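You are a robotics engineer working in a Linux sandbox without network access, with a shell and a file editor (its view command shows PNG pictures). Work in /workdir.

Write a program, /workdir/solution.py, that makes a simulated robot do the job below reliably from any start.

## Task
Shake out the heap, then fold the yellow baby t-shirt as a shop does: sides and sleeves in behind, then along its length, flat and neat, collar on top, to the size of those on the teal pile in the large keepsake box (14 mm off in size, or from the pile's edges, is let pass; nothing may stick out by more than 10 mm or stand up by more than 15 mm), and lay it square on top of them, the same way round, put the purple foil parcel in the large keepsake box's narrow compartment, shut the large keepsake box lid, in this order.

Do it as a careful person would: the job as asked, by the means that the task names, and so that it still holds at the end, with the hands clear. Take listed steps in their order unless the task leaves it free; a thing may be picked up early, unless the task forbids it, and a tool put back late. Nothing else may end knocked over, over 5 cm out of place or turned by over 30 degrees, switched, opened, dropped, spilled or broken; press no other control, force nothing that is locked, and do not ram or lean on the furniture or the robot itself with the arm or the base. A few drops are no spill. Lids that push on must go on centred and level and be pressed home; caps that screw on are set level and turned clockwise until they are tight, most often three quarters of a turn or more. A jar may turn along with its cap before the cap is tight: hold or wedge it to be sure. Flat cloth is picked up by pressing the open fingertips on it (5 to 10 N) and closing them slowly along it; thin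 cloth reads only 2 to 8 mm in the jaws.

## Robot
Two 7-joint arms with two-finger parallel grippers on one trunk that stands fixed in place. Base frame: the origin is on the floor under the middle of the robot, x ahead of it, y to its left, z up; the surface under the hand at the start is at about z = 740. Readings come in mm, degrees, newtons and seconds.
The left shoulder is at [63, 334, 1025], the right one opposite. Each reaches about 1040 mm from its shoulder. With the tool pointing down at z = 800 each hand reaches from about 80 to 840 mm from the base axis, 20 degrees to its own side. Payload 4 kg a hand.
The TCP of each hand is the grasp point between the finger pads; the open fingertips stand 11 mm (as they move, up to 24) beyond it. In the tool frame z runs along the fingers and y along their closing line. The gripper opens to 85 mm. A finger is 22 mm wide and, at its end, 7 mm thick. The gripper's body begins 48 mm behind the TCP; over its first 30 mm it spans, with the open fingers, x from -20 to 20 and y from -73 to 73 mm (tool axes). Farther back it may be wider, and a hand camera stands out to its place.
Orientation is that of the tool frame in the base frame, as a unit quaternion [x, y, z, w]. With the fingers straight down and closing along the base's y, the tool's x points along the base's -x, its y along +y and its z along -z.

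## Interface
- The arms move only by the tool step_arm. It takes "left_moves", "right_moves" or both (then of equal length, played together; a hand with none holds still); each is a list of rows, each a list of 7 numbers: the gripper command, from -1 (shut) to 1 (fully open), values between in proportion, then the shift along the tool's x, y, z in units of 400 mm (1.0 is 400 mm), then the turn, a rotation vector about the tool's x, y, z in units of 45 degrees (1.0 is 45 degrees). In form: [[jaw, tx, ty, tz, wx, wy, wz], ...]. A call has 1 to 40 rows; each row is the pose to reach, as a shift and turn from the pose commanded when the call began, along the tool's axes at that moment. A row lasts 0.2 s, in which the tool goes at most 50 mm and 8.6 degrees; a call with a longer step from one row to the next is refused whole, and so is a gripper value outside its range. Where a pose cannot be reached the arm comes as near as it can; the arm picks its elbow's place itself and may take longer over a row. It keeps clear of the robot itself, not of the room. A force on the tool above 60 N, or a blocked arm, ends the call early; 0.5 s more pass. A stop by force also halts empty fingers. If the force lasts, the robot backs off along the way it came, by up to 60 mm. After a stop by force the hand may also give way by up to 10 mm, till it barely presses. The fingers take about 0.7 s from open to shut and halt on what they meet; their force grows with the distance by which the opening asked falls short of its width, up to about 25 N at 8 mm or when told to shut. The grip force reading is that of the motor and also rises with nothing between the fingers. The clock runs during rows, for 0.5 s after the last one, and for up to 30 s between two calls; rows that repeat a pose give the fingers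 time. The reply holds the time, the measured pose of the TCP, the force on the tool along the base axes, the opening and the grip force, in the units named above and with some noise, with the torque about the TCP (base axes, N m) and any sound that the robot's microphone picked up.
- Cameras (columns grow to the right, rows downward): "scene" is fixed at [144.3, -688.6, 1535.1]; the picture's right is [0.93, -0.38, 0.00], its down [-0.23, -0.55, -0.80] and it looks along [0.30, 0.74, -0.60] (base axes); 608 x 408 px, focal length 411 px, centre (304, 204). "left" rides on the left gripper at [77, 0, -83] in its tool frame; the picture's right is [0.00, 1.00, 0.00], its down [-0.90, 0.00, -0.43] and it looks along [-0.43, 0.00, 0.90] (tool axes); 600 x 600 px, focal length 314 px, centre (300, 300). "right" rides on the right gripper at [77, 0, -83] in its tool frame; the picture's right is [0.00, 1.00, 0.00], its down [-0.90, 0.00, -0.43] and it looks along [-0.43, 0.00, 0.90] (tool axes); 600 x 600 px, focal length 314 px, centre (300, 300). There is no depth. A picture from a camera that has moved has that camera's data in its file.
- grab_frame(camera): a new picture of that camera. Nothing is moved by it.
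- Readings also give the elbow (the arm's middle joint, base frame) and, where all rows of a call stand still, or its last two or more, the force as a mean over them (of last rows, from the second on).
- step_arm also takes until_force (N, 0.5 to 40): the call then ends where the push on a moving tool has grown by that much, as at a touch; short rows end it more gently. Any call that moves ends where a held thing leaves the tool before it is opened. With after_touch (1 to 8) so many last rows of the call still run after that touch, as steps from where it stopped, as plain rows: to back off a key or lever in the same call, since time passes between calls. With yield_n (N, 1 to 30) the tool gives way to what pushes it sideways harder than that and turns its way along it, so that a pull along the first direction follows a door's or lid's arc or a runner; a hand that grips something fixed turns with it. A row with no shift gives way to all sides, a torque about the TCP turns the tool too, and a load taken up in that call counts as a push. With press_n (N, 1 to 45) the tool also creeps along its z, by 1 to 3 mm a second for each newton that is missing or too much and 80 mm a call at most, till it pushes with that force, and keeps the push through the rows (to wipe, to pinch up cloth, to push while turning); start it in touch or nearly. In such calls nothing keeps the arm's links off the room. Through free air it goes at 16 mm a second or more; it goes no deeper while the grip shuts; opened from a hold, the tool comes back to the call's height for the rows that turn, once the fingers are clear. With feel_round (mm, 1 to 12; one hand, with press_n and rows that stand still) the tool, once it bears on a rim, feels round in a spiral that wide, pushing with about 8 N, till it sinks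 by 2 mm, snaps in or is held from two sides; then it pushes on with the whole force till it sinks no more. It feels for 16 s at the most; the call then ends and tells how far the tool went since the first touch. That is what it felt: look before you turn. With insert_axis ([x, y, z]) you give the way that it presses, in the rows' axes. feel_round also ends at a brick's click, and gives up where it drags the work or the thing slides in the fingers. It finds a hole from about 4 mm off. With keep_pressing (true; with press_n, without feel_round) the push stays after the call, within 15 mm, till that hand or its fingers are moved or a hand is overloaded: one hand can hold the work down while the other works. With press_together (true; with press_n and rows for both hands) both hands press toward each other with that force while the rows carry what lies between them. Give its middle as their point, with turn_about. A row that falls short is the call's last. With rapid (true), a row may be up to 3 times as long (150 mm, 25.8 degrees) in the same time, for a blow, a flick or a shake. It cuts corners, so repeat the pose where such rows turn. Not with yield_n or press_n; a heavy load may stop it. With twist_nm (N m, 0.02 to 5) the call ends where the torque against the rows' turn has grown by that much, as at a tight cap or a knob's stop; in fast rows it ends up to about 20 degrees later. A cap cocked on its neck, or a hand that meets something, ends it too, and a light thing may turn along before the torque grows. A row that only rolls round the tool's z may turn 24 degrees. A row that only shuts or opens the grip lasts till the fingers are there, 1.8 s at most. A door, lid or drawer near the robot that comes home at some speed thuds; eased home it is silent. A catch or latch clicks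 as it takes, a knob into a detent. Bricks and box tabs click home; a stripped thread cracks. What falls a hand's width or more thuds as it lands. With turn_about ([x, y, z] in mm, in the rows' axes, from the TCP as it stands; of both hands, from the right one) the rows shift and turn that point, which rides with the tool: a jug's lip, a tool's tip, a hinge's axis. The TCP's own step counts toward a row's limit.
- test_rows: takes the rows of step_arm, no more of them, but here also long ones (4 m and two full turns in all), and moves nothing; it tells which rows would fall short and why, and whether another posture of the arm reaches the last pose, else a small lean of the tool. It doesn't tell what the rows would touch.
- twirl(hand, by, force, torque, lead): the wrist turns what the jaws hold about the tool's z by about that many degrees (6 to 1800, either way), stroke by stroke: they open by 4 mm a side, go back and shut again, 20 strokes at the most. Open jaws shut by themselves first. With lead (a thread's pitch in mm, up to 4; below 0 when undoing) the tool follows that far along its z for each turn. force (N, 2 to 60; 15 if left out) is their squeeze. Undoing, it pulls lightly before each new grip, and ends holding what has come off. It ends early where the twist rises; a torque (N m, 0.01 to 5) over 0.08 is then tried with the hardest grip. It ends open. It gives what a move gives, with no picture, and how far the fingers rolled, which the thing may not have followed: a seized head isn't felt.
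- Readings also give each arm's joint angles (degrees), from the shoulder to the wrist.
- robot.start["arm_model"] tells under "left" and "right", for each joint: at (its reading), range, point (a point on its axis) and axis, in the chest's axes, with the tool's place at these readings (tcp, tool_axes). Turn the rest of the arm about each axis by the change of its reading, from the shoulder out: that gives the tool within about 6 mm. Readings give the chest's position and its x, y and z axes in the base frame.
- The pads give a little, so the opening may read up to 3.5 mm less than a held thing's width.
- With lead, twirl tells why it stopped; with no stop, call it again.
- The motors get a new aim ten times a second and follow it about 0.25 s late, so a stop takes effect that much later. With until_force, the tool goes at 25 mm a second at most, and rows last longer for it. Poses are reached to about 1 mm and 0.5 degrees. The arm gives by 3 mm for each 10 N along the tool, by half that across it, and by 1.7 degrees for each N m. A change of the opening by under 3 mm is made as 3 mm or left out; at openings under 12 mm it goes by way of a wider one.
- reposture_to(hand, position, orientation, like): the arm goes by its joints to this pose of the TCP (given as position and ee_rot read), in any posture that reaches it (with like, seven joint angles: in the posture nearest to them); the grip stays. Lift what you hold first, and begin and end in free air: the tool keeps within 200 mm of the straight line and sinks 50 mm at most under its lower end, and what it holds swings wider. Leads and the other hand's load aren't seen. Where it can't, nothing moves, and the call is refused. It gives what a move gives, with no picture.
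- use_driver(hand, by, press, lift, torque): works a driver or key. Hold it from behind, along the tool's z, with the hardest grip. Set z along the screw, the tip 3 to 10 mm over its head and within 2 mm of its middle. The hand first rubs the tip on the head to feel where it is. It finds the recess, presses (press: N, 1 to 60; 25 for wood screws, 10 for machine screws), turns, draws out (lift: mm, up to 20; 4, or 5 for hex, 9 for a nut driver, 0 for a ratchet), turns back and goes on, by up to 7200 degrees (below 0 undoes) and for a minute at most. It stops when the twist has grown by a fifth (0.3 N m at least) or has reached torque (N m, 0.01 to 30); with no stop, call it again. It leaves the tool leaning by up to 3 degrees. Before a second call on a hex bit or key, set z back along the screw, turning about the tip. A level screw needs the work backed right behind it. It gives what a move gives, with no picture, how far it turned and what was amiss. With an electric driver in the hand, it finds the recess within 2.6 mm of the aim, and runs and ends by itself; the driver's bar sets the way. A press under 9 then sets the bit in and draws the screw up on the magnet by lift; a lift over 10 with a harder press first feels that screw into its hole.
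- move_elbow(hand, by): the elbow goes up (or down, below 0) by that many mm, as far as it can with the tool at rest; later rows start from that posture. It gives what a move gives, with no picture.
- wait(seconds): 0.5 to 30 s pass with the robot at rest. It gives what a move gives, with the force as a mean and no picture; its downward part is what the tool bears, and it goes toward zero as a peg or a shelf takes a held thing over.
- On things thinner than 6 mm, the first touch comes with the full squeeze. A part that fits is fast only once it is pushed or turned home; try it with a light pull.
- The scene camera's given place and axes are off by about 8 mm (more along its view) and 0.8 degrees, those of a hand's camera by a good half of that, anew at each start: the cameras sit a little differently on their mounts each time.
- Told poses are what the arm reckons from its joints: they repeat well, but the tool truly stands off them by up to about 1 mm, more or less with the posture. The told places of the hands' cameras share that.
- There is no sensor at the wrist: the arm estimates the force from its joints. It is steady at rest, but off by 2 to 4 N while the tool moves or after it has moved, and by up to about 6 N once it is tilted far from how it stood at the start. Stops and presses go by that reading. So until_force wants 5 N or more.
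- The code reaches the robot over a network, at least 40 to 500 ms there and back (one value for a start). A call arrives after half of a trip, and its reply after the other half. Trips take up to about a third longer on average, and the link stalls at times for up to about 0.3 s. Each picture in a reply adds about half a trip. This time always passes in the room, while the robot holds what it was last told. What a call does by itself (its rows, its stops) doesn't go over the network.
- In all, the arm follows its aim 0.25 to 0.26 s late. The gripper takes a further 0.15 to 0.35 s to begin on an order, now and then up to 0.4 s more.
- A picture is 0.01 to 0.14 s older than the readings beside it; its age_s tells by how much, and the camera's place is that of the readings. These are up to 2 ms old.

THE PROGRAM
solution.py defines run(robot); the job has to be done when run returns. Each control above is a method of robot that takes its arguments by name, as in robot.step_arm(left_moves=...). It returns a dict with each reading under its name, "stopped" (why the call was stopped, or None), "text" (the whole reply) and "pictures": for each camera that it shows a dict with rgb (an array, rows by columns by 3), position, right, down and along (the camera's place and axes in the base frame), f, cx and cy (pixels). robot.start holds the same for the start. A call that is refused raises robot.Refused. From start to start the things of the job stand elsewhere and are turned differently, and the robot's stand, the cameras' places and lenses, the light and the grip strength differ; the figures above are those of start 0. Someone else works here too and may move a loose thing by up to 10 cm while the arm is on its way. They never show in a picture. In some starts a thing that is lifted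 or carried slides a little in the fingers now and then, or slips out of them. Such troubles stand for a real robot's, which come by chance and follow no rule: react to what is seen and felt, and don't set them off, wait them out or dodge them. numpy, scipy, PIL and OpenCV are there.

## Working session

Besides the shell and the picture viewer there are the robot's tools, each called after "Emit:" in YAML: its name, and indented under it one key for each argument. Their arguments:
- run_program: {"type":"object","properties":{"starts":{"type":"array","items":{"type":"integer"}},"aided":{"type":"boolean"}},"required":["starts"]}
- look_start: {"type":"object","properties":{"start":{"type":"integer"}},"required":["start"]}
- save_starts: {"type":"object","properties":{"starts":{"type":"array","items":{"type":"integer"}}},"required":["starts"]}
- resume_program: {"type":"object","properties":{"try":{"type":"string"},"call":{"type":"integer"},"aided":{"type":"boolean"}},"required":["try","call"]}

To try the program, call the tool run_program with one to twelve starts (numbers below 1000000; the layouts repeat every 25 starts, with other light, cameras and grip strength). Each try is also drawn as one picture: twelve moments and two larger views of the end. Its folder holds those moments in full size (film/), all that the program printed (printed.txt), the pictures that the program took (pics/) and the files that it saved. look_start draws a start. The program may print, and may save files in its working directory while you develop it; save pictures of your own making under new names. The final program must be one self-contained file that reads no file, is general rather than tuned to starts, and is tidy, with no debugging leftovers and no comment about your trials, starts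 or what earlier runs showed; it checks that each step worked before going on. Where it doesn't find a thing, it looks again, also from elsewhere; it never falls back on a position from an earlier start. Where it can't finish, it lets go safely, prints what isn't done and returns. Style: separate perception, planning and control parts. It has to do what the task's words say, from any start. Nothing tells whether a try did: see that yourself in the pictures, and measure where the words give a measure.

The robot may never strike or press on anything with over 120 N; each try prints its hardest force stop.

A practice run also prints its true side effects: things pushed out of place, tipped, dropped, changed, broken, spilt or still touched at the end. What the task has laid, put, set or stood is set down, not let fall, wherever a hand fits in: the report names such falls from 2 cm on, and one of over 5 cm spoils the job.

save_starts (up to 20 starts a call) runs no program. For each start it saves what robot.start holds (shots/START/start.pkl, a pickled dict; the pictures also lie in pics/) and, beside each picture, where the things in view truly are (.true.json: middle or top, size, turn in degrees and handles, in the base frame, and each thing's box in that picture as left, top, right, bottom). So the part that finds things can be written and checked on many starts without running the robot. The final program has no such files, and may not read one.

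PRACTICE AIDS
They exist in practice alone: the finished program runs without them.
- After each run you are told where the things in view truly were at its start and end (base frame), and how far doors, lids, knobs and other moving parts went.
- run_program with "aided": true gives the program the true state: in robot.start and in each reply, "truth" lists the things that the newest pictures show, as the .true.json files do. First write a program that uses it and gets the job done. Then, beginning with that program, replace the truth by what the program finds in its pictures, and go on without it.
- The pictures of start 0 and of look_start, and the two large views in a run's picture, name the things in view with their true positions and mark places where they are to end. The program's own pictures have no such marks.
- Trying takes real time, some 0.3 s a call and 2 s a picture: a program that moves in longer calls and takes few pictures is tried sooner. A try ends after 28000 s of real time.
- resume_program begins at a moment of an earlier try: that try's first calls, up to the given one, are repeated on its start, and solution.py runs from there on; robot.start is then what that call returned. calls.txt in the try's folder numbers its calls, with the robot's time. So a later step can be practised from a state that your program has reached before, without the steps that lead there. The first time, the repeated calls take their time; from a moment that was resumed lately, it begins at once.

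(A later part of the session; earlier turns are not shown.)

```bash
cd /workdir; cat src/p2_plan*; cat src/p3_move*
```

```text
# ======================================================================================
# Planning
#
# A hand's pose is [x, y, z, roll, lean_x, lean_y]: the tip of the shut fingers, the compass
# angle of the camera's side (the jaws close across it), and the lean of the fingers from
# straight down, as a level vector in degrees.
# ======================================================================================

TIP = 24.                                   # from the TCP to the tip of the shut fingers
CAMERA = np.array([77., 0., -83. - TIP])    # from that tip, in the tool's axes
WIDE_OPEN = 85.
HOVER = 60.                                 # height from which a hand comes straight down
PARCEL_BITE = 18.
LID_JAWS = 44.


def pose(point, roll, lean=0., toward=None):
    return np.r_[point, roll, lean * heading(roll if toward is None else toward)[:2]]


def shifted(hand_pose, by):
    return hand_pose + np.r_[by, 0., 0., 0.]


def withdrawn(hand_pose, distance):
    return shifted(hand_pose, -distance * tool_axes(hand_pose)[:, 2])


def turned(poses, point, by, forward=np.zeros(3)):
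    """Poses taken to another point, turned about the vertical and leant on by a level vector."""
    lean = length(poses[..., 4:])[..., None] * heading(bearing(poses[..., 4:]) + by) + forward
    return np.concatenate([point + 0. * lean, poses[..., 3:4] + by, lean[..., :2]], -1)


def pose_of(tip, axes, roll_near=0.):
    """The poses of a tool with these axes, their roll counted from near a given one."""
    camera, fingers = axes[..., 0], axes[..., 2]
    lean = np.degrees(np.arccos(np.clip(-fingers[..., 2:], -1., 1.))) * heading(bearing(fingers))[..., :2]
    unrolled = tool_axes(np.concatenate([tip, 0. * lean[..., :1], lean], -1))
    roll = np.degrees(np.arctan2(-np.sum(camera * unrolled[..., 1], -1), np.sum(camera * unrolled[..., 0], -1)))
    return np.concatenate([tip, roll_near + wrap(roll[..., None] - roll_near), lean], -1)


def tool_axes(poses):
    """The tool's x, y and z as the columns of a matrix, for each pose."""
    flat = np.reshape(poses, (-1, 6))
    tilt = Rotation.from_rotvec(np.c_[flat[:, 5], -flat[:, 4], np.zeros(len(flat))], degrees=True)
    x = heading(flat[:, 3])
    upright = np.stack([x, np.cross(x, UP), np.broadcast_to(-UP, x.shape)], -1)
    return (tilt.as_matrix() @ upright).reshape(np.shape(poses)[:-1] + (3, 3))


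def finger_reach(opening):
    """How far the fingertips stand beyond the TCP."""
    return TIP - 13. * (opening / WIDE_OPEN) ** 2.6


def pressing(goal, opening, depth):
    """The pose at which the lowest corner of the fingertips is that far below the goal's tip."""
    corner = 11. * np.sin(np.radians(length(goal[4:])))
    return shifted(goal, tool_axes(goal)[:, 2] * (TIP - finger_reach(opening)) + (corner - depth) * UP)


def row_count(a, b, pace=45., turn=8.4):
    """How many rows it takes from one pose to another."""
    lean = length(b[4:] - a[4:])
    return int(np.ceil(max(1., (length(b[:3] - a[:3]) + .42 * lean) / pace, (abs(b[3] - a[3]) + lean) / turn)))


class Arm:
    """One arm with its elbow up: where its links lie and how near its limits are."""

    def __init__(self, start, hand):
        model = start['arm_model'][hand]
        joints = np.array(model['point'], float)
        self.hand = hand
        self.shoulder = np.array(start['chest position']) + joints[1] @ np.array(start['chest axes'])
        self.upper, self.fore = length(joints[3] - joints[1]), length(joints[5] - joints[3])
        self.hand_length = length(np.array(model['tcp']) - joints[5]) + TIP

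    def links(self, poses, axes):
        wrist = poses[..., :3] - self.hand_length * axes[..., 2]
        span = length(wrist - self.shoulder)[..., None]
        along = (wrist - self.shoulder) / span
        out = np.minimum((self.upper ** 2 - self.fore ** 2 + span ** 2) / (2 * span), self.upper)
        rise = np.sqrt(np.maximum(self.upper ** 2 - out ** 2, 0.))
        return self.shoulder + out * along + rise * unit(UP - along * along[..., 2:]), wrist

    @staticmethod
    def wrist_angles(forearm, axes):
        """How far the wrist is bent, and the tool rolled."""
        hinge = np.cross(forearm, axes[..., 2])
        return np.degrees([np.arccos(np.clip(np.sum(forearm * axes[..., 2], -1), -1., 1.)),
                           np.arctan2(np.sum(hinge * axes[..., 0], -1), -np.sum(hinge * axes[..., 1], -1))])

    def margin(self, elbow, wrist, axes):
        """The distance from the nearest limit of reach or joint, in mm or their like."""
        span = length(wrist - self.shoulder)
        bend, twist = self.wrist_angles(unit(wrist - elbow), axes)
        return np.min([self.upper + self.fore - 8. - span, span - 260., length(wrist[..., :2]) - 230., 3. * (117. - bend),
                       2. * (172. - abs(twist)) + 4. * np.maximum(25. - bend, 0.) ** 2], 0)

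    def spheres(self, poses, axes, elbow, wrist, opening):
        """Centres and radii of spheres that hold fingers (the first four), hand and arm."""
        w = opening / 2
        paired = [(0., w + 2., -13., 9.), (0., w + 6., -33., 11.), (0., w + 15., -56., 16.),
                  (0., .6 * w + 24., -88., 22.), (52., 24., -205., 24.)]
        hand = np.array([(x, s * y, z, r) for x, y, z, r in paired for s in (1, -1)] +
                        [(*CAMERA, 26.), (0., 0., -125., 42.)] + [(0., 0., z, 46.) for z in (-175., -228., -280.)])
        arm = [wrist + f * (elbow - wrist) for f in (0., .2, .4, .7, 1.)] + [(elbow + self.shoulder) / 2]
        centres = poses[..., None, :3] + hand[:, :3] @ np.swapaxes(axes, -1, -2)
        return np.concatenate([centres, np.stack(arm, -2)], -2), np.r_[hand[:, 3], np.full(len(arm), 47.)]

    def facing(self, hand_pose):
        """The compass angle from the shoulder to the wrist."""
        return bearing(self.links(hand_pose, tool_axes(hand_pose))[1] - self.shoulder)

    def unwound(self, hand_pose):
        """The same pose, with its roll counted from the middle of the last joint's range."""
        facing, unwound = self.facing(hand_pose), np.array(hand_pose)
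        unwound[..., 3] = facing + wrap(unwound[..., 3] - facing)
        return unwound

    def elbow_up_joints(self, hand_pose):
        axes, facing = tool_axes(hand_pose), self.facing(hand_pose)
        elbow, wrist = self.links(hand_pose, axes)
        upper, forearm, normal = unit(elbow - self.shoulder), unit(wrist - elbow), heading(facing + 90.)
        tilts = np.degrees(np.arctan2([upper @ heading(facing), forearm @ heading(facing)], [upper[2], forearm[2]]))
        swivel = np.degrees(np.arctan2(axes[:, 2] @ normal, axes[:, 2] @ np.cross(normal, forearm)))
        (bend, twist), side = self.wrist_angles(forearm, axes), SIDE[self.hand]
        return [-side * facing, tilts[0], 0., wrap(tilts[1] - tilts[0]), side * swivel, bend, -side * twist]


class Room:
    """What the arms must keep clear of: the table and some blocks."""

    def __init__(self, table, box=None, parcel=None, hollow=False, lid=True):
        self.table, self.blocks = table, []
        if box is not None and hollow:
            a, b, t = *BOX_HALF, BOX_WALL / 2
            for s in (1, -1):
                self.add(box, (s * (a - t), 0.), (t, b), BOX_HEIGHT)
                self.add(box, (0., s * (b - t)), (a, t), BOX_HEIGHT)
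            self.add(box, (0., DIVIDER_OFFSET), (a, 2.), DIVIDER_HEIGHT)
        elif box is not None:
            self.add(box, (0., 0.), BOX_HALF, BOX_HEIGHT + (0. if lid else LID_THICKNESS))
        if box is not None and lid:
            middle = lid_point(box, LID_LENGTH / 2 + 4., 0., above=30.)
            axes = unit(np.array([lid_point(box, 1., 0.), lid_point(box, 0., 1.), lid_point(box, 0., 0., above=1.)])
                        - lid_point(box, 0., 0.))
            self.blocks.append((middle, axes, np.array([LID_LENGTH / 2 + 6., BOX_HALF[1], 30.])))
        if parcel is not None:
            self.add(parcel, (0., 0.), PARCEL_SIZE[:2] / 2, PARCEL_SIZE[2])

    def add(self, frame, middle, half, height):
        self.blocks.append((frame.at(*middle, height / 2), frame.axes, np.r_[half, height / 2]))

    def distance(self, points):
        nearest = np.full(points.shape[:-1], 500.)
        for middle, axes, half in self.blocks:
            out = abs((points - middle) @ axes.T) - half
            nearest = np.minimum(nearest, length(np.maximum(out, 0.)) + np.minimum(out.max(-1), 0.))
        return nearest

    def clearance(self, centres, radii):
        over_table = (centres[..., 4:, 2] - radii[4:]).min(-1) - self.table + 10.
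        return np.minimum((self.distance(centres) - radii).min(-1), over_table)


class Planner:
    """Chooses hand poses and paths that are within reach and clear of the room and each other."""
    WANTED = 22.
    HOPELESS = 75.

    def __init__(self, start, room):
        self.arms = {hand: Arm(start, hand) for hand in HANDS}
        self.room = room

    def body(self, hand, poses, opening):
        """An arm's leeway from its limits and from the room, and its spheres."""
        arm, axes = self.arms[hand], tool_axes(poses)
        elbow, wrist = arm.links(poses, axes)
        centres, radii = arm.spheres(poses, axes, elbow, wrist, opening)
        return arm.margin(elbow, wrist, axes), self.room.clearance(centres, radii), (centres, radii)

    @staticmethod
    def gap(one, other):
        (a, ra), (b, rb) = one, other
        squares = (a * a).sum(-1)[..., :, None] + (b * b).sum(-1)[..., None, :] - 2 * a @ np.swapaxes(b, -1, -2)
        return (np.sqrt(np.maximum(squares, 0.)) - ra[:, None] - rb).min((-1, -2))

    def trouble(self, leeway):
        return (np.maximum(self.WANTED - leeway, 0.) / 7.) ** 2 + (np.maximum(6. - leeway, 0.) / 1.5) ** 2

    def choose(self, options, opening):
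        """The cheapest option for each hand.

        options: hand -> (poses, costs), where each option is a run of poses that must all be
        feasible.  Returns hand -> run, and the cost.
        """
        best = {}
        for hand, (runs, costs) in options.items():
            reach, clear, (centres, radii) = self.body(hand, runs, opening)
            costs = costs + (self.trouble(reach) + self.trouble(clear)).max(1)
            keep = np.argsort(costs)[:60]
            best[hand] = runs[keep], costs[keep], centres[keep], radii
        if len(best) == 1:
            (hand, (runs, costs, _, _)), = best.items()
            return {hand: runs[0]}, costs[0]
        (left, left_costs, a, ra), (right, right_costs, b, rb) = best['left'], best['right']
        total = left_costs[:, None] + right_costs + self.trouble(self.gap((a[:, None], ra), (b[None], rb))).max(-1)
        i, j = np.unravel_index(total.argmin(), total.shape)
        return {'left': left[i], 'right': right[j]}, total[i, j]

    def grip_options(self, hand, points, rolls, play=90., lean_most=50., stiffness=24.):
        """Poses over the points, near one of the rolls, leaning only about the jaws' closing line."""
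        offs = [s * off for off in (10., 20., 30., 45., 60., 75., 90.) if off <= play for s in (1, -1)]
        rank, off, lean = np.array(list(product(range(len(rolls)), [0.] + offs, np.arange(-lean_most, lean_most + 1., 5.)))).T
        roll = np.array(rolls)[rank.astype(int)] + off
        runs = np.zeros((len(roll), len(points), 6))
        runs[..., :3], runs[..., 4:] = points, (lean[:, None] * heading(roll))[:, None, :2]
        runs[..., 3] = roll[:, None]
        runs[..., 3] = self.arms[hand].unwound(runs[:, 0])[:, 3:4]
        return runs, .3 * rank + (off / stiffness) ** 2 + (lean / 22.) ** 2

    def pair_options(self, frame, places):
        """Grips for both hands side by side, at (u, half their distance), closing along u."""
        return {hand: self.grip_options(hand, [frame.at(u, SIDE[hand] * v) for u, v in places],
                                        [frame.yaw - SIDE[hand] * 90., frame.yaw + SIDE[hand] * 90.])
                for hand in HANDS}

    def parking(self, hand, beside, busy):
        """Where an idle hand is out of the view of a point and clear of the other hand's poses."""
        ys = np.arange(np.clip(SIDE[hand] * beside[1] + 360., 230., 650.), 760., 50.)
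        poses = np.array([pose((340., SIDE[hand] * y, self.room.table + 430.), SIDE[hand] * 20.) for y in ys])
        gaps = self.gap(self.body(hand, poses[:, None], WIDE_OPEN)[2], self.body(OTHER[hand], np.array(busy), WIDE_OPEN)[2])
        return self.arms[hand].unwound(poses[np.minimum(gaps.min(1), 90.).argmax()])

    def viewpoint(self, hand, target, distance, sight=-UP, roll=None):
        """A pose whose camera sees the target from that far off, as nearly along `sight` as may be."""
        grid = np.array(list(product(np.arange(-90., 91., 15.), *[np.arange(-40., 41., 8.)] * 2)))
        poses = np.c_[np.zeros((len(grid), 3)), grid]
        poses[:, 3] += bearing(target - self.arms[hand].shoulder) if roll is None else roll
        axes = tool_axes(poses)
        rays = axes @ np.array([-np.sin(np.radians(8.)), 0., np.cos(np.radians(8.))])
        poses[:, :3] = target - distance * rays - axes @ CAMERA
        off = np.degrees(np.arccos(np.clip(rays @ unit(sight), -1., 1.)))
        costs = (off / 8.) ** 2 + (grid[:, 0] / (70. if roll is None else 20.)) ** 2
        return self.arms[hand].unwound(self.choose({hand: (poses[:, None], costs)}, WIDE_OPEN)[0][hand][0])

    def ease(self, ways, slack, openings, lowest=-np.inf):
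        """Bend both hands' ways, each entry by about its slack at the most, till they run free.

        ways, slack: arrays (hand, waypoint, 6).  Returns the new ways and by how much they still
        fall short of being free.
        """
        steps = [max(row_count(way[k], way[k + 1], 40., 10.) for way in ways) for k in range(ways.shape[1] - 1)]
        marks = np.concatenate([k + np.arange(n) / n for k, n in enumerate(steps)] + [[len(steps)]])
        blend = np.maximum(1. - abs(marks[:, None] - np.arange(ways.shape[1])), 0.)
        free = slack > 0

        def bent(x):
            trial = np.repeat(ways[None], len(x), 0)
            trial[:, free] += x * slack[free]
            return trial

        def leeways(x):
            poses = blend @ bent(x)
            bodies = [self.body(hand, poses[:, i], openings[hand]) for i, hand in enumerate(HANDS)]
            return np.stack([*bodies[0][:2], *bodies[1][:2], self.gap(bodies[0][2], bodies[1][2]),
                             poses[..., 2].min(1) - lowest + self.WANTED], -1)

        def residuals(x):
            short = np.maximum(self.WANTED - leeways(x), 0.).reshape(len(x), -1)
            return np.c_[x, short / 6.]

        def slopes(x):
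            values = residuals(x + np.vstack([np.zeros(len(x)), .02 * np.eye(len(x))]))
            return (values[1:] - values[0]).T / .02

        x = np.zeros(free.sum())
        leeway = leeways(x[None])[0]
        ends = leeway[0] if free[:, -1].any() else np.minimum(leeway[0], np.maximum(leeway[-1], 0.))
        if len(x) and np.any(leeway < self.WANTED - 5.):
< truncated lines 287-288 >
...      leeway = leeways(x[None])[0]
        return bent(x[None])[0], (np.minimum(ends - 1., 10.) - leeway).max()

    def route(self, now, goals, openings):
        """Free ways for empty hands from where they are to their goals."""
        a = np.array([now[hand] for hand in HANDS])
        b = np.array([goals.get(hand, now[hand]) for hand in HANDS])
        moves = np.array([[hand in goals] for hand in HANDS])
        lowest = min(self.room.table + 50., a[:, 2].min(), b[:, 2].min())
        best = self.ease(np.stack([a, b], 1), np.zeros((2, 2, 6)), openings, lowest)
        for lift, back in ((50., 0.), (170., 60.), (330., 0.), (200., 200.), (330., 200.)):
            if best[1] <= 0.:
                break
            vias = np.stack([a + f * (b - a) for f in (.1, .5, .9)], 1)
            vias[..., 2] = np.maximum(vias[..., 2], self.room.table + 60. + lift)
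            vias[..., 0] = np.minimum(vias[..., 0], np.maximum(vias[..., 0] - back, 300.))
            vias = np.where(moves[..., None], vias, a[:, None])
            slack = np.zeros((2, 5, 6))
            slack[:, 1:4] = moves[..., None] * np.array([70., 70., 70., 25., 18., 18.])
            trial = self.ease(np.concatenate([a[:, None], vias, b[:, None]], 1), slack, openings, lowest)
            best = min(best, trial, key=lambda t: t[1])
        return best


def plan_lane(table, near, box, parcel, start):
    """The place to fold at: a frame on the table's near edge, between box and parcel."""
    planner = Planner(start, Room(table, box, parcel))
    u = np.arange(50., 411., 20.)[:, None]
    v = np.interp(u, (50., 130., 300., 330., 410.), (110., 205., 195., 140., 135.)) * np.linspace(-1., 1., 11)

    def room_cost(lane):
        spare = planner.room.distance(lane.at(u, v, 20.)).min()
        return (max(60. - spare, 0.) / 12.) ** 2 + (lane.yaw / 8.) ** 2

    def reach_cost(lane):
        return sum(weight * planner.choose(planner.pair_options(lane, [place]), 40.)[1]
                   for place, weight in (((392., 62.), .5), ((395., 112.), .3), ((295., 185.), .2)))

    lanes = [Frame(np.array([near, box.at(0., BOX_HALF[1])[1] + y, table]), yaw)
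             for y, yaw in product(np.arange(170., 351., 20.), (-8., 0., 8., 16.))]
    return min(sorted(lanes, key=room_cost)[:12], key=lambda lane: room_cost(lane) + reach_cost(lane))


def plan_side_views(planner, grip):
    """Three level poses of the left hand, side by side, that face the low end of a hanging shirt."""
    rows = [np.array([pose(Frame(grip, yaw).at(-235., v, -335.), yaw, 90.) for v in (105., 5., -95.)])
            for yaw in (-90., -100., -80., -110.)]
    return max(rows, key=lambda row: min(np.min(planner.body('left', row, WIDE_OPEN)[:2]), 12.))


def flip_arc(start, end, drop, lean):
    """The way of a pinched edge that is turned over from one pose to another, ending leant onward."""
    span, back = length((end - start)[:2]), unit((start - end)[:2])
    end = end + np.r_[0., 0., drop, 0., (lean - end[4:] @ back) * back]
    return [shifted(start + f * (end - start), rise * span * UP)
            for f, rise in ((.08, .2), (.3, .38), (.55, .41), (.85, .22), (1., 0.))]


def plan_transfer(planner, hand, source, target):
    """Poses of a hand that grips the parcel across its width at two places, and their cost."""
    runs, costs = [], []
    for first, second, lean in product((0., 180.), (0., 180.), np.arange(-40., 41., 5.)):
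        tip = PARCEL_SIZE[2] - PARCEL_BITE + 7. * abs(np.sin(np.radians(lean)))
        runs.append([planner.arms[hand].unwound(pose(frame.at(0., 0., tip + above), frame.yaw + flip, lean))
                     for frame, flip, above in ((source, first, HOVER), (target, second, HOVER))])
        costs.append((lean / 18.) ** 2 + abs(runs[-1][1][3] - runs[-1][0][3]) / 180.)
    chosen, cost = planner.choose({hand: (np.array(runs), np.array(costs))}, 50.)
    return shifted(chosen[hand], -HOVER * UP), cost


def plan_lid(planner, box):
    """A hand and its way round the lid's arc, with its jaws loosely round a free corner."""
    angles, progress = np.linspace(LID_OPEN, 5.6, 12), np.linspace(0., 1., 12)[:, None]
    hinge = lid_point(box, 0., 0.)
    out, above = lid_point(box, 1., 0., angles) - hinge, lid_point(box, 0., 0., angles, 1.) - hinge
    runs, costs = [], []
    for side, camera, first, last, skew in product((1, -1), (1, -1), (10., 35., 60., 85.), (5., 25., 45., 65.), (0., 15., 30.)):
        slant, tilt = np.radians(first + progress * (last - first)), np.radians(skew) * (1. - progress)
        inward = -np.cos(slant) * side * box.axes[1] - np.sin(slant) * out
        fingers = np.cos(tilt) * inward + np.sin(tilt) * above
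        closing = camera * (np.cos(tilt) * above - np.sin(tilt) * inward)
        tips = lid_point(box, LID_LENGTH - 18., side * (BOX_HALF[1] - 18.), angles, LID_THICKNESS / 2 + 9. * np.tan(tilt[:, 0]))
        run = pose_of(tips, np.stack([np.cross(closing, fingers), closing, fingers], -1))
        run[:, 3] = np.unwrap(run[:, 3], period=360.)
        runs.append([withdrawn(run[0], 75.), *run, withdrawn(run[-1], 55.)])
        costs.append(abs(last - first) / 60. + (skew / 20.) ** 2)
    plans = [planner.choose({hand: (np.array(runs), np.array(costs))}, LID_JAWS) for hand in HANDS]
    (hand, run), = min(plans, key=lambda plan: plan[1])[0].items()
    return hand, run + (planner.arms[hand].unwound(run[0]) - run[0])


# ======================================================================================
# Control
# ======================================================================================

class Hands:
    """Drives the arms along poses and keeps track of what they were last told."""

    def __init__(self, robot, planner):
        self.robot, self.planner, self.reading = robot, planner, robot.start
        self.pose = {hand: self.measured(hand) for hand in HANDS}
        self.opening = {hand: min(self.width(hand), WIDE_OPEN) for hand in HANDS}
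        self.mount = {hand: np.zeros(6) for hand in HANDS}

    def width(self, hand):
        return self.reading[hand + '_gripper_width']

    def holds_cloth(self, hand):
        return self.width(hand) > .9

    def measured(self, hand):
        axes = Rotation.from_quat(self.reading[hand + '_ee_rot']).as_matrix()
        tip = np.array(self.reading[hand + '_position']) + TIP * axes[:, 2]
        facing = self.planner.arms[hand].facing(pose_of(tip, axes))
        return pose_of(tip, axes, facing - SIDE[hand] * self.reading[hand + '_joint angles'][6])

    def look(self, hand):
        return Picture(self.robot.grab_frame(camera=hand)['pictures'][hand], self.mount[hand])

    def play(self, tracks, **options):
        """Run rows of (pose, opening); returns whether a wanted touch ended them."""
        count = max(map(len, tracks.values()))
        tracks = {hand: rows + rows[-1:] * (count - len(rows)) for hand, rows in tracks.items()}
        for first in range(0, count, 40):
            batch = {hand: rows[first:first + 40] for hand, rows in tracks.items()}
            moves = {hand + '_moves': [self.row(hand, *row) for row in rows] for hand, rows in batch.items()}
            try:
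                self.reading = self.robot.step_arm(**moves, **options)
            except self.robot.Refused as refusal:
                raise Setback(f'a move was refused: {refusal}') from refusal
            for hand, rows in batch.items():
                self.pose[hand], self.opening[hand] = rows[-1]
            astray = max(length(self.measured(hand)[:3] - self.pose[hand][:3]) for hand in batch) > 15.
            if self.reading['stopped'] or astray:
                self.pose.update({hand: self.measured(hand) for hand in batch})
                if 'until_force' in options and self.reading['stopped']:
                    return True
                raise Setback(f"a move ended early: {self.reading['stopped'] or 'out of reach'}")
        return False

    def row(self, hand, goal, opening):
        here, there = tool_axes(self.pose[hand]), tool_axes(goal)
        shift = (goal[:3] - TIP * there[:, 2] - self.pose[hand][:3] + TIP * here[:, 2]) @ here
        turn = Rotation.from_matrix(here.T @ there).as_rotvec(degrees=True)
        return np.r_[np.clip(2 * opening / WIDE_OPEN - 1., -1., 1.), shift / 400., turn / 45.].tolist()

    def tracks(self, ways, pace=45., opening=None):
        """Rows through the hands' waypoints, which they pass together."""
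        ways = {hand: [self.pose[hand], *way] for hand, way in ways.items()}
        tracks = {hand: [] for hand in ways}
        for k in range(min(map(len, ways.values())) - 1):
            count = max(row_count(way[k], way[k + 1], pace) for way in ways.values())
            for hand, way in ways.items():
                width = self.opening[hand] if opening is None else opening
                tracks[hand] += [(way[k] + (way[k + 1] - way[k]) * (i + 1) / count, width) for i in range(count)]
        return tracks

    def follow(self, ways, pace=45., opening=None, **options):
        return self.play(self.tracks(ways, pace, opening), **options)

    def eased(self, ways, slack):
        """Waypoints bent by their slack as far as reach and clearance need it, and what they still lack."""
        count = len(next(iter(ways.values())))
        given = np.array([[self.pose[hand], *ways.get(hand, [self.pose[hand]] * count)] for hand in HANDS])
        slacks = np.zeros_like(given)
        slacks[[hand in ways for hand in HANDS], 1:] = slack
        eased, short = self.planner.ease(given, slacks, self.opening)
        return {hand: eased[i, 1:] for i, hand in enumerate(HANDS) if hand in ways}, short

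    def carry(self, ways, slack=(0., 0., 0., 0., 14., 14.), pace=40.):
        self.mend_postures()
        ways, short = self.eased(ways, slack)
        if short > 16.:
            raise Setback('there is no free way for the hands')
        self.follow(ways, pace)

    def travel(self, goals, opening=None):
        """Go to the goals by a free way."""
        goals = {hand: self.planner.arms[hand].unwound(goal) for hand, goal in goals.items()}
        widths = {hand: self.opening[hand] if opening is None or hand not in goals else opening for hand in HANDS}
        ways, short = self.planner.route(self.pose, goals, widths)
        if short > 12.:
            raise Setback('there is no free way for the hands')
        self.mend_postures()
        tracks = self.tracks({hand: ways[i, 1:] for i, hand in enumerate(HANDS) if hand in goals}, 48., opening)
        for hand, rows in tracks.items():
            rows[:len(rows) // 3] = [(at, min(width, self.opening[hand])) for at, width in rows[:len(rows) // 3]]
        self.play(tracks)
        self.mend_postures()

    def mend_postures(self):
        """Bring an arm whose elbow or wrist has wandered back to the posture that is planned with."""
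        for hand, here in list(self.pose.items()):
            arm = self.planner.arms[hand]
            off = arm.links(here, tool_axes(here))[0] - self.reading[hand + '_elbow']
            flipped = self.reading[hand + '_joint angles'][5] < -35.
            with suppress(self.robot.Refused, Setback):
                if flipped and self.opening[hand] > 0 and here[2] > self.planner.room.table + 360.:
                    self.reposture(hand, here)
                elif length(off) > 70. and length(here[4:]) < 70.:
                    self.reading = self.robot.move_elbow(hand=hand, by=float(off[2] + 6.))

    def reposture(self, hand, goal):
        arm = self.planner.arms[hand]
        goal = arm.unwound(goal)
        axes = tool_axes(goal)
        try:
            self.reading = self.robot.reposture_to(
                hand=hand, position=(goal[:3] - TIP * axes[:, 2]).tolist(),
                orientation=Rotation.from_matrix(axes).as_quat().tolist(),
                like=[float(q) for q in arm.elbow_up_joints(goal)])
        except self.robot.Refused as refusal:
            raise Setback(f'a change of posture was refused: {refusal}') from refusal
        self.pose[hand] = self.measured(hand) if self.reading['stopped'] else goal

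    def set_jaws(self, hands, opening):
        self.play({hand: [(self.pose[hand], opening)] for hand in hands})

    def wait(self, seconds):
        self.reading = self.robot.wait(seconds=seconds)

    def touch_down(self, hand, depth, force=6.):
        """Lower a hand till it touches something; returns its tip's height, or None."""
        touched = self.follow({hand: [shifted(self.pose[hand], -depth * UP)]}, 3., until_force=force)
        return self.measured(hand)[2] if touched else None

    def pinch(self, goals, opening=40., press=3.5):
        """From just above the goals, press the open fingertips on the cloth and shut them along it."""
        tracks = self.tracks({hand: [pressing(goal, opening, press - 26.)] for hand, goal in goals.items()}, 40., opening)
        for hand, goal in goals.items():
            tracks[hand] += [(pressing(goal, opening, press - above), opening) for above in (14., 7., 3., 0., 0.)]
            tracks[hand] += [(pressing(goal, width, press), width) for width in (.68 * opening, 14., 0.)]
        self.play(tracks)
        return all(self.holds_cloth(hand) for hand in goals)

    def gather(self, goals, toward, opening, press):
        """Pin the held edge at the goals with one finger, while the other reaches out and draws in what lies below."""
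        strokes = [(0., 9.), (0., 6.), *((width, 6.) for width in np.linspace(14., opening, 4)), (opening, 6.),
                   (opening, 3.), (opening, 0.), (opening, 0.), *((width, 0.) for width in np.arange(opening - 4., 11., -4.)), (0., 0.)]
        tracks = self.tracks({hand: [pressing(goal, 0., press - 16.)] for hand, goal in goals.items()}, 30.)
        for hand, goal in goals.items():
            closing = tool_axes(goal)[:, 1]
            closing *= np.sign(closing @ toward)
            tracks[hand] += [(pressing(shifted(goal, closing * width / 2), width, press - above), width) for width, above in strokes]
            tracks[hand] += tracks[hand][-1:]
        self.play(tracks)
        return all(self.holds_cloth(hand) for hand in goals)

    def shake(self, direction):
        """Flap what both hands hold."""
        swing = [-100., 0., -100., 0., -100., 0., -50., -50.]
        self.play({hand: [(shifted(self.pose[hand], d * direction), 0.) for d in swing] for hand in HANDS}, rapid=True)

    def release(self, hands, opening, onward=np.zeros(3), rise=60.):
        """Open the jaws and draw them along the cloth, which rolls its edge out, then lift them off."""
        way = [.35 * onward, .7 * onward, onward, 1.1 * onward + .15 * rise * UP, 1.1 * onward + rise * UP]
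        self.opening.update(dict.fromkeys(hands, opening))
        ways, _ = self.eased({hand: [shifted(self.pose[hand], by) for by in way] for hand in hands}, (0., 0., 0., 0., 5., 5.))
        self.follow({hand: [self.pose[hand], *ways[hand]] for hand in hands})
```

```bash
cd /workdir; cat src/p4_job*
```

```text
# ======================================================================================
# The job
# ======================================================================================

STATIONS = ((400., 365., 490., 0.), (450., 365., 410., 80.), (450., 250., 410., -80.),
            (430., 600., 450., 40.), (580., 400., 470., 0.), (400., 170., 500., -20.))
FOLD = dict(press=3.5, parcel=36.,
            lay=dict(inset=9., opening=38., release=(24., 40., 0.)),
            corner=dict(inset=4., opening=32., lean1=35., drop=11., sum=150., release=(20., 22., 8.)),
            sleeve=dict(inset=8., opening=32., lean1=35., drop=13., sum=164., release=(20., 25., 8.)),
            half=dict(inset=11., v=56., opening=34., lean1=0., drop=14., sum=375., release=(24., 35., 0.)),
            pile=dict(inset=16., v=54., opening=44., height=2., release=(28., 14., 3.),
                      steps=((-70., 265., 5.), (-72., 170., 5.), (-50., 140., 10.), (10., 88., 20.), (56., 42., 25.), (66., 22., 25.))))


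class Job:
    def __init__(self, robot):
        self.table = NOMINAL_TABLE
        self.planner = Planner(robot.start, Room(self.table))
        self.hands = Hands(robot, self.planner)
        self.bounds = self.box = self.pile = self.parcel = self.shirt = self.lane = None

    # ---- looking -----------------------------------------------------------------------

    def furnish(self, parcel=True, **box_state):
        self.planner.room = Room(self.table, self.box, self.parcel if parcel else None, **box_state)

    def send(self, hand, goal, opening=None, beside=None, later=()):
        """One hand goes to a pose, and the other out of its way, also for its later poses."""
        parking = self.planner.parking(OTHER[hand], goal if beside is None else beside, [goal, *later])
        self.hands.travel({hand: goal, OTHER[hand]: parking}, opening)

    def nearer_hand(self, point):
        return 'left' if point[1] > 0 else 'right'

    def inspect(self, hand, target, distance, sight=-UP, roll=None):
        self.send(hand, self.planner.viewpoint(hand, target, distance, sight, roll), WIDE_OPEN, target)
        return self.hands.look(hand)

    def overviews(self):
        """Pictures of the whole table, more of them each time they are asked for."""
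        views = {hand: [] for hand in HANDS}
        for count, (x, y, height, roll) in enumerate(STATIONS, 1):
            goals = {hand: pose((x, SIDE[hand] * y, self.table + height), SIDE[hand] * roll, 11., 0.) for hand in HANDS}
            self.hands.travel(goals, WIDE_OPEN)
            for hand in HANDS:
                views[hand].append(self.hands.look(hand))
            if count >= 3:
                yield views

    def on_table(self, point):
        near, far, right, left = self.bounds
        return near - 20. < point[0] < far and right < point[1] < left

    def parcel_in(self, pictures):
        found = (find_parcel(p, self.table, lambda at: self.on_table(at) and not inside_box(self.box, at))
                 for p in pictures)
        return next((parcel for parcel in found if parcel is not None), None)

    def survey(self):
        """Find the table, box, shirt and parcel, and learn how the cameras sit."""
        x, y, height, roll = STATIONS[0]
        for hand in HANDS:
            self.hands.reposture(hand, pose((x, SIDE[hand] * y, self.table + height), roll, 11.))
        for views in self.overviews():
            pictures = views['left'] + views['right']
            self.bounds, self.box = find_table(pictures, self.table), locate_box(pictures, self.table)
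            if self.bounds and self.box:
                self.parcel, self.shirt = self.parcel_in(pictures), locate_shirt(pictures, self.table, self.bounds, self.box)
                if self.parcel and self.shirt is not None:
                    break
        else:
            raise Setback('the box, the shirt and the parcel were not all found')
        self.furnish()
        self.choose_lane()
        for hand, target, roll in (('right', self.shirt, None), ('right', self.shirt, 60.),
                                   ('left', self.parcel.origin, None), ('left', self.lane.at(250., 0.), 0.)):
            views[hand].append(self.inspect(hand, target, 310., roll=roll))
        self.feel_table()
        for hand in HANDS:
            self.hands.mount[hand] = calibrate_mount([p.raw for p in views[hand]], self.table)
        self.parcel = self.parcel_in([Picture(p.raw, self.hands.mount['left']) for p in views['left'][::-1]]) or self.parcel
        self.measure_box()
        self.choose_lane()

    def choose_lane(self):
        self.lane = plan_lane(self.table, self.bounds[0], self.box, self.parcel, self.hands.robot.start)

    def feel_table(self):
        hand, spot = 'left', self.lane.at(200., 0., 25.)
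        self.hands.travel({hand: pose(spot + 30. * UP, self.lane.yaw)}, 0.)
        above = self.hands.pose[hand]
        self.hands.follow({hand: [shifted(above, -35. * UP)]})
        height = self.hands.touch_down(hand, 40.)
        self.hands.follow({hand: [above]})
        if height is None:
            raise Setback('the table was not felt')
        self.table = height

    def box_view(self, distance=400.):
        return self.inspect('right', self.box.at(-10., 0., BOX_HEIGHT), distance, roll=self.box.yaw)

    def measure_box(self):
        """Place box and pile exactly, wherever they stand by now."""
        for distance in (400., 460., 360., 500.):
            picture = self.box_view(distance)
            rough = locate_box([picture], self.table)
            box = rough and refine_box(picture, rough)
            pile = box and find_pile(picture, box)
            self.box = box or rough or self.box
            self.furnish()
            if pile and length(box.origin - picture.place * [1, 1, 0] - self.table * UP) < 160.:
                self.pile = pile
                return
        raise Setback('the box and its pile could not be measured')

    def shirt_outline(self):
        """The shirt's outline, wherever it lies."""
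        for _ in range(4):
            in_lane = length(self.shirt - self.lane.at(230., 0.)) < 170.
            if in_lane:
                pictures = [self.inspect('left', self.lane.at(235., 0.), 520., roll=self.lane.yaw)]
            else:
                hand = self.nearer_hand(self.shirt - self.box.origin)
                pictures = [self.inspect(hand, self.shirt, 350., sight) for sight in (-UP, .35 * heading(60.) - UP)]
            found = locate_shirt(pictures, self.table, self.bounds, self.box)
            if found is None:
                found = next((at for views in self.overviews() if (at := locate_shirt(
                    views['left'] + views['right'], self.table, self.bounds, self.box)) is not None), None)
                if found is None:
                    break
                self.shirt = found
                continue
            footprint = Footprint(pictures, found, self.bounds, self.box)
            if footprint.cut_off:
                pictures.append(self.inspect('left' if in_lane else hand, footprint.middle - 40. * heading(0.), 570.))
                footprint = Footprint(pictures, found, self.bounds, self.box)
            self.shirt = footprint.middle
            return footprint
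        raise Setback('the shirt was not found')

    # ---- shaking out -------------------------------------------------------------------

    def take_cloth(self, options, opening):
        """Pinch the cloth with the hands that have options; returns their runs of poses."""
        grips, cost = self.planner.choose(options, opening)
        if cost > Planner.HOPELESS:
            raise Setback('the cloth lies out of reach')
        goals = {hand: shifted(run[0], HOVER * UP) for hand, run in grips.items()}
        for hand, run in grips.items():
            goals.setdefault(OTHER[hand], self.planner.parking(OTHER[hand], run[0], run))
        self.hands.travel(goals, opening)
        for deeper in (0., 1.5):
            if self.hands.pinch({hand: run[0] for hand, run in grips.items()}, opening, FOLD['press'] + deeper):
                return grips
            self.hands.release(grips, opening, rise=40.)
        raise Setback('the cloth slipped from the pinch')

    def hang_by(self, cuff, inward):
        """Lift the shirt by a cuff with the right hand and hang it where the left can get at it."""
        options = self.planner.grip_options('right', [cuff + 10. * heading(inward)], [inward - 18., inward + 162.], 90., 40., 12.)
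        grip = self.take_cloth({'right': options}, 40.)['right'][0]
        hang = np.array([max(self.bounds[0] + 135., 420.), np.clip(self.lane.origin[1] - 50., -60., 150.), self.table + 510.])
        if hang[1] < self.box.at(0., BOX_HALF[1])[1] + 80.:
            hang[0] = min(hang[0], self.box.at(-30., BOX_HALF[1])[0])
        way = [shifted(grip, (-20., 0., 160.))]
        for v, height, roll, lean, toward in ((-BOX_HALF[1] - 130., 470., grip[3], 30., 0.), (0., 540., 60., 55., 40.)):
            point = self.box.at(-40., v, height)
            if grip[1] - 60. < point[1] < hang[1] - 80.:
                way.append(pose(point, roll, lean, toward))
        way.append(pose(hang, 90., 55., 75.))
        self.hands.carry({'right': way, 'left': [self.planner.parking('left', hang, way)] * len(way)}, (15., 15., 15., 15., 12., 12.), 45.)
        if not self.hands.holds_cloth('right'):
            raise Setback('the shirt slipped from the hand')

    def catch_other_cuff(self):
        """With the left hand, take the low end of the hanging shirt that is likeliest to be a cuff."""
        grip = self.hands.pose['right'][:3]
        views = plan_side_views(self.planner, grip)
        for depth in (20., 40., 55.):
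            pictures = []
            for view in views:
                self.hands.travel({'left': view}, WIDE_OPEN)
                pictures.append(self.hands.look('left'))
            tips = hanging_tips(pictures, grip)
            if not tips:
                continue
            goal = withdrawn(np.r_[max(tips, key=lambda tip: tip[0] + tip[1]) + 26. * UP, view[3:]], -depth)
            self.hands.opening['left'] = 60.
            self.hands.carry({'left': [withdrawn(goal, 100.), goal]}, (0., 0., 0., 4., 4., 4.), 30.)
            with suppress(Setback):
                self.hands.set_jaws(['left'], 0.)
            if self.hands.holds_cloth('left'):
                return
            self.hands.follow({'left': [withdrawn(self.hands.pose['left'], 120.)]}, 30., 60.)
        raise Setback('the hanging shirt was not caught')

    def shake_and_lay(self, held, lifts, lays, release=(38., 12., 3.)):
        """Raise the shirt between both hands, shake it and draw it flat onto the lane, away from the robot."""
        half = length(self.hands.pose['left'][:3] - self.hands.pose['right'][:3]) / 2

        def ways(steps):
            return {hand: [np.r_[self.lane.at(u, SIDE[hand] * half, height), held[hand][3:]] for u, height in steps]
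                    for hand in HANDS}

        self.hands.carry(ways(lifts), (0., 0., 0., 12., 14., 14.))
        self.hands.shake(heading(self.lane.yaw))
        self.hands.carry(ways(lays), (0., 0., 0., 12., 14., 14.))
        self.shirt = self.lane.at(230., 0.)
        self.hands.release(HANDS, release[0], release[1] * heading(self.lane.yaw) + release[2] * UP)

    def lay_by_cuffs(self, cuff, inward):
        self.hang_by(cuff, inward)
        self.catch_other_cuff()
        held = {hand: pose(UP, self.lane.yaw - SIDE[hand] * 90., 18.) for hand in HANDS}
        self.shake_and_lay(held, [(145., 410.)], [(-5., 340.), (5., 270.), (120., 190.), (260., 60.), (310., 25.), (322., 10.)])

    def lay_by_hem(self, hem, width):
        F = FOLD['lay']
        corners = sorted(hem.at(F['inset'], np.array([1., -1.]) * (width / 2 - 16.)), key=lambda p: -self.lane.local(p)[1])
        across = bearing(corners[0] - corners[1])
        options = {hand: self.planner.grip_options(hand, [corner], [across + 180. * (hand == 'left'), across + 180. * (hand == 'right')])
                   for hand, corner in zip(HANDS, corners)}
        grips = self.take_cloth(options, F['opening'])
        held = {hand: turned(run[0], UP, wrap(self.lane.yaw + 90. - across)) for hand, run in grips.items()}
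        self.shake_and_lay(held, [(np.mean(self.lane.local(corners)[:, 0]) / 2 + 80., 160.), (145., 390.)],
                           [(15., 380.), (35., 310.), (315., 50.), (375., 20.), (390., 7.)], F['release'])

    def spread_shirt(self):
        """Shake the shirt out till it lies flat on its face with the collar toward the robot."""
        for attempt in range(10):
            footprint = self.shirt_outline()
            hem, width = find_hem(footprint) or (None, None)
            face_up = footprint.print_area > 60
            hem_away = hem is not None and abs(wrap(hem.yaw - self.lane.yaw)) > 90.
            try:
                if hem is None:
                    cuff = heap_cuffs(footprint)[0]
                    self.lay_by_cuffs(cuff, bearing(footprint.middle - cuff))
                elif hem_away and face_up:
                    cuff = hem.at(*extreme(footprint, hem, .3, -1.))
                    self.lay_by_cuffs(cuff, bearing(footprint.middle - cuff))
                elif hem_away and (flat := FlatShirt(footprint, hem)).misfit < 14. + attempt and flat.length > 330.:
                    return flat
                else:
                    self.lay_by_hem(hem, width)
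            except Setback:
                self.put_down_cloth()
        raise Setback('the shirt could not be spread flat')

    # ---- folding -----------------------------------------------------------------------

    def turn_over(self, frame, start, end, F):
        """One hand pinches an edge at (u, v) and turns it over to another place."""
        points = [frame.at(*start), frame.at(*end)]
        onward = unit(points[1] - points[0])
        options = {hand: self.planner.grip_options(hand, points, [frame.yaw, frame.yaw + 180.], 45., stiffness=14.) for hand in HANDS}
        hand = min(HANDS, key=lambda h: self.planner.choose({h: options[h]}, F['opening'])[1] + (h == 'right'))
        a, b = self.take_cloth({hand: options[hand]}, F['opening'])[hand]
        self.hands.carry({hand: flip_arc(a, b, F['drop'], F['lean1'])}, (0., 0., 0., 0., 18., 18.), 25.)
        self.hands.release([hand], F['release'][0], F['release'][1] * onward + F['release'][2] * UP)

    def fold_side(self, frame, side, footprint):
        F = FOLD['corner']
        u, v = extreme(footprint, frame, 1., side)
        v -= side * F['inset']
        self.turn_over(frame, (u - 17., v), (u - 17., side * F['sum'] - v), F)
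        F = FOLD['sleeve']
        u, v = extreme(self.shirt_outline(), frame, 0., side, (30., 200.))
        v -= side * F['inset']
        self.turn_over(frame, (u + 12., v), (u + 12., side * F['sum'] - v), F)

    def fold_in_half(self, frame, footprint):
        F = FOLD['half']
        u = np.mean([extreme(footprint, frame, 1., .3 * side)[0] for side in (1, -1)]) - F['inset']
        options = self.planner.pair_options(frame, [(u, F['v']), (F['sum'] - u, F['v'])])
        grips = self.take_cloth(options, F['opening'])
        self.hands.carry({hand: flip_arc(*run, F['drop'], F['lean1']) for hand, run in grips.items()}, (0., 0., 0., 0., 18., 18.), 32.)
        self.hands.release(HANDS, F['release'][0], -F['release'][1] * heading(frame.yaw) + F['release'][2] * UP)

    def fold_shirt(self, flat):
        frame, footprint = flat.frame, flat.footprint
        for side in (-1, 1):
            self.fold_side(frame, side, footprint)
            footprint = self.shirt_outline()
        frame = strip_frame(footprint, frame)
        self.fold_in_half(frame, footprint)
        return frame

    def lay_on_pile(self, frame):
        """Lift the folded shirt by shoulders and hem and draw it onto the pile, so that its front comes up."""
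        F = FOLD['pile']
        self.measure_box()
        footprint = self.shirt_outline()
        top = np.mean([extreme(footprint, frame, -1., .25 * side)[0] for side in (1, -1)])
        frame = Frame(frame.at(top, 0., F['height']), frame.yaw)
        options = self.planner.pair_options(frame, [(F['inset'], F['v'])])
        for hand, (runs, costs) in options.items():
            laying = [turned(runs, self.pile.at(u, SIDE[hand] * F['v'], height), wrap(self.pile.yaw - frame.yaw),
                             lean * heading(self.pile.yaw)) for u, height, lean in F['steps']]
            options[hand] = np.concatenate([runs, *laying], 1), costs
        self.furnish(hollow=True)
        grips = self.take_cloth(options, F['opening'])
        ways = {hand: [shifted(run[0], frame.axes.T @ (u, 0., height)) for u, height in ((25., 60.), (100., 160.), (130., 310.))] + list(run[1:])
                for hand, run in grips.items()}
        self.hands.carry(ways, (0., 0., 0., 8., 12., 12.), 32.)
        self.hands.release(HANDS, F['release'][0], F['release'][1] * heading(self.pile.yaw) + F['release'][2] * UP, 90.)
        self.furnish()
        self.box_view()

    def stack_shirt(self):
        self.lay_on_pile(self.fold_shirt(self.spread_shirt()))

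    # ---- parcel and lid ----------------------------------------------------------------

    def slot(self):
        return Frame(self.box.at(0., SLOT_OFFSET + 1.5, SLOT_FLOOR), self.box.yaw)

    def measure_parcel(self):
        """Look at the parcel closely, wherever it lies by now."""
        for distance in (300., 480.):
            seen = self.parcel_in([self.inspect(self.nearer_hand(self.parcel.origin + (0., 100., 0.)), self.parcel.origin, distance)])
            if seen:
                return seen
        seen = next(filter(None, (self.parcel_in(views['left'] + views['right']) for views in self.overviews())), None)
        if seen is None:
            raise Setback('the parcel was not found')
        return seen

    def move_parcel(self, hand, pick, place):
        self.furnish(parcel=False)
        self.send(hand, shifted(pick, HOVER * UP), 75.)
        self.hands.look(hand)
        self.hands.follow({hand: [pick]}, 20.)
        self.hands.set_jaws([hand], FOLD['parcel'])
        if abs(self.hands.width(hand) - PARCEL_SIZE[1]) > 6.:
            raise Setback('the parcel was missed')
        self.hands.follow({hand: [shifted(pick, 130. * UP)]}, 30.)
        self.send(hand, shifted(place, 80. * UP))
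        self.hands.look(hand)
        self.hands.follow({hand: [shifted(place, 46. * UP)]}, 20.)
        height = self.hands.touch_down(hand, 56.)
        self.hands.set_jaws([hand], PARCEL_SIZE[1] + 6.)
        self.hands.follow({hand: [shifted(place, 80. * UP)]}, 15.)

    def stow_parcel(self):
        for attempt in range(6):
            self.parcel = self.measure_parcel()
            self.furnish(parcel=False)
            relay = Frame(self.lane.at(190., -60.), self.lane.yaw)
            plans = [(*plan_transfer(self.planner, hand, self.parcel, target), hand, target is relay)
                     for hand in HANDS for target in (self.slot(), relay)]
            (pick, place), _, hand, relayed = min(plans, key=lambda plan: plan[1] + 5. * plan[3])
            self.move_parcel(hand, pick, place)
            if relayed:
                self.parcel = relay
                self.furnish()
                continue
            self.parcel = None
            self.box_view()
            return
        raise Setback('the parcel could not be put in')

    def shut_lid(self):
        self.planner.room = Room(self.table)
        hand, way = plan_lid(self.planner, self.box)
        self.furnish()
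        self.send(hand, way[0], 60., self.box.origin, way[1:])
        self.hands.follow({hand: way[1:2]}, 20.)
        self.hands.set_jaws([hand], LID_JAWS)
        self.hands.follow({hand: way[2:-2]}, 22.)
        self.hands.follow({hand: way[-2:]}, 10.)
        self.furnish(lid=False)
        self.box_view()

    # ---- setbacks ----------------------------------------------------------------------

    def put_down_cloth(self):
        """After a setback, lay what the hands still hold on the lane, and let go."""
        self.furnish()
        self.hands.wait(.5)
        aloft = [hand for hand in HANDS if self.hands.opening[hand] == 0 and self.hands.holds_cloth(hand)
                 and self.hands.pose[hand][2] > self.table + 70.]
        if aloft:
            hand, here = aloft[0], self.hands.pose[aloft[0]]
            way = [self.planner.arms[hand].unwound(pose(self.lane.at(u, 0., height), self.lane.yaw - SIDE[hand] * 45.))
                   for u, height in ((120., 470.), (90., 330.), (290., 60.), (320., 15.))]
            self.hands.set_jaws([OTHER[hand]], 40.)
            self.hands.travel({hand: np.r_[here[:2], max(here[2], way[0][2]), here[3:]],
                               OTHER[hand]: self.planner.parking(OTHER[hand], self.lane.origin, way)})
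            self.hands.travel({hand: way[0]})
            self.hands.carry({hand: way[1:]})
            self.shirt = self.lane.at(230., 0.)
        low = [hand for hand in HANDS if self.hands.pose[hand][2] < self.table + 120. or self.hands.opening[hand] == 0]
        if low:
            self.hands.release(low, 40.)


def run(robot):
    job = Job(robot)
    steps = [('looking over the table', job.survey), ('folding the shirt onto the pile', job.stack_shirt),
             ('putting the parcel in', job.stow_parcel), ('shutting the lid', job.shut_lid)]
    for done, (_, step) in enumerate(steps):
        try:
            step()
        except Setback as setback:
            print(f"Stopped, as {setback}. Not done: {'; '.join(name for name, _ in steps[done:])}.")
            return
```

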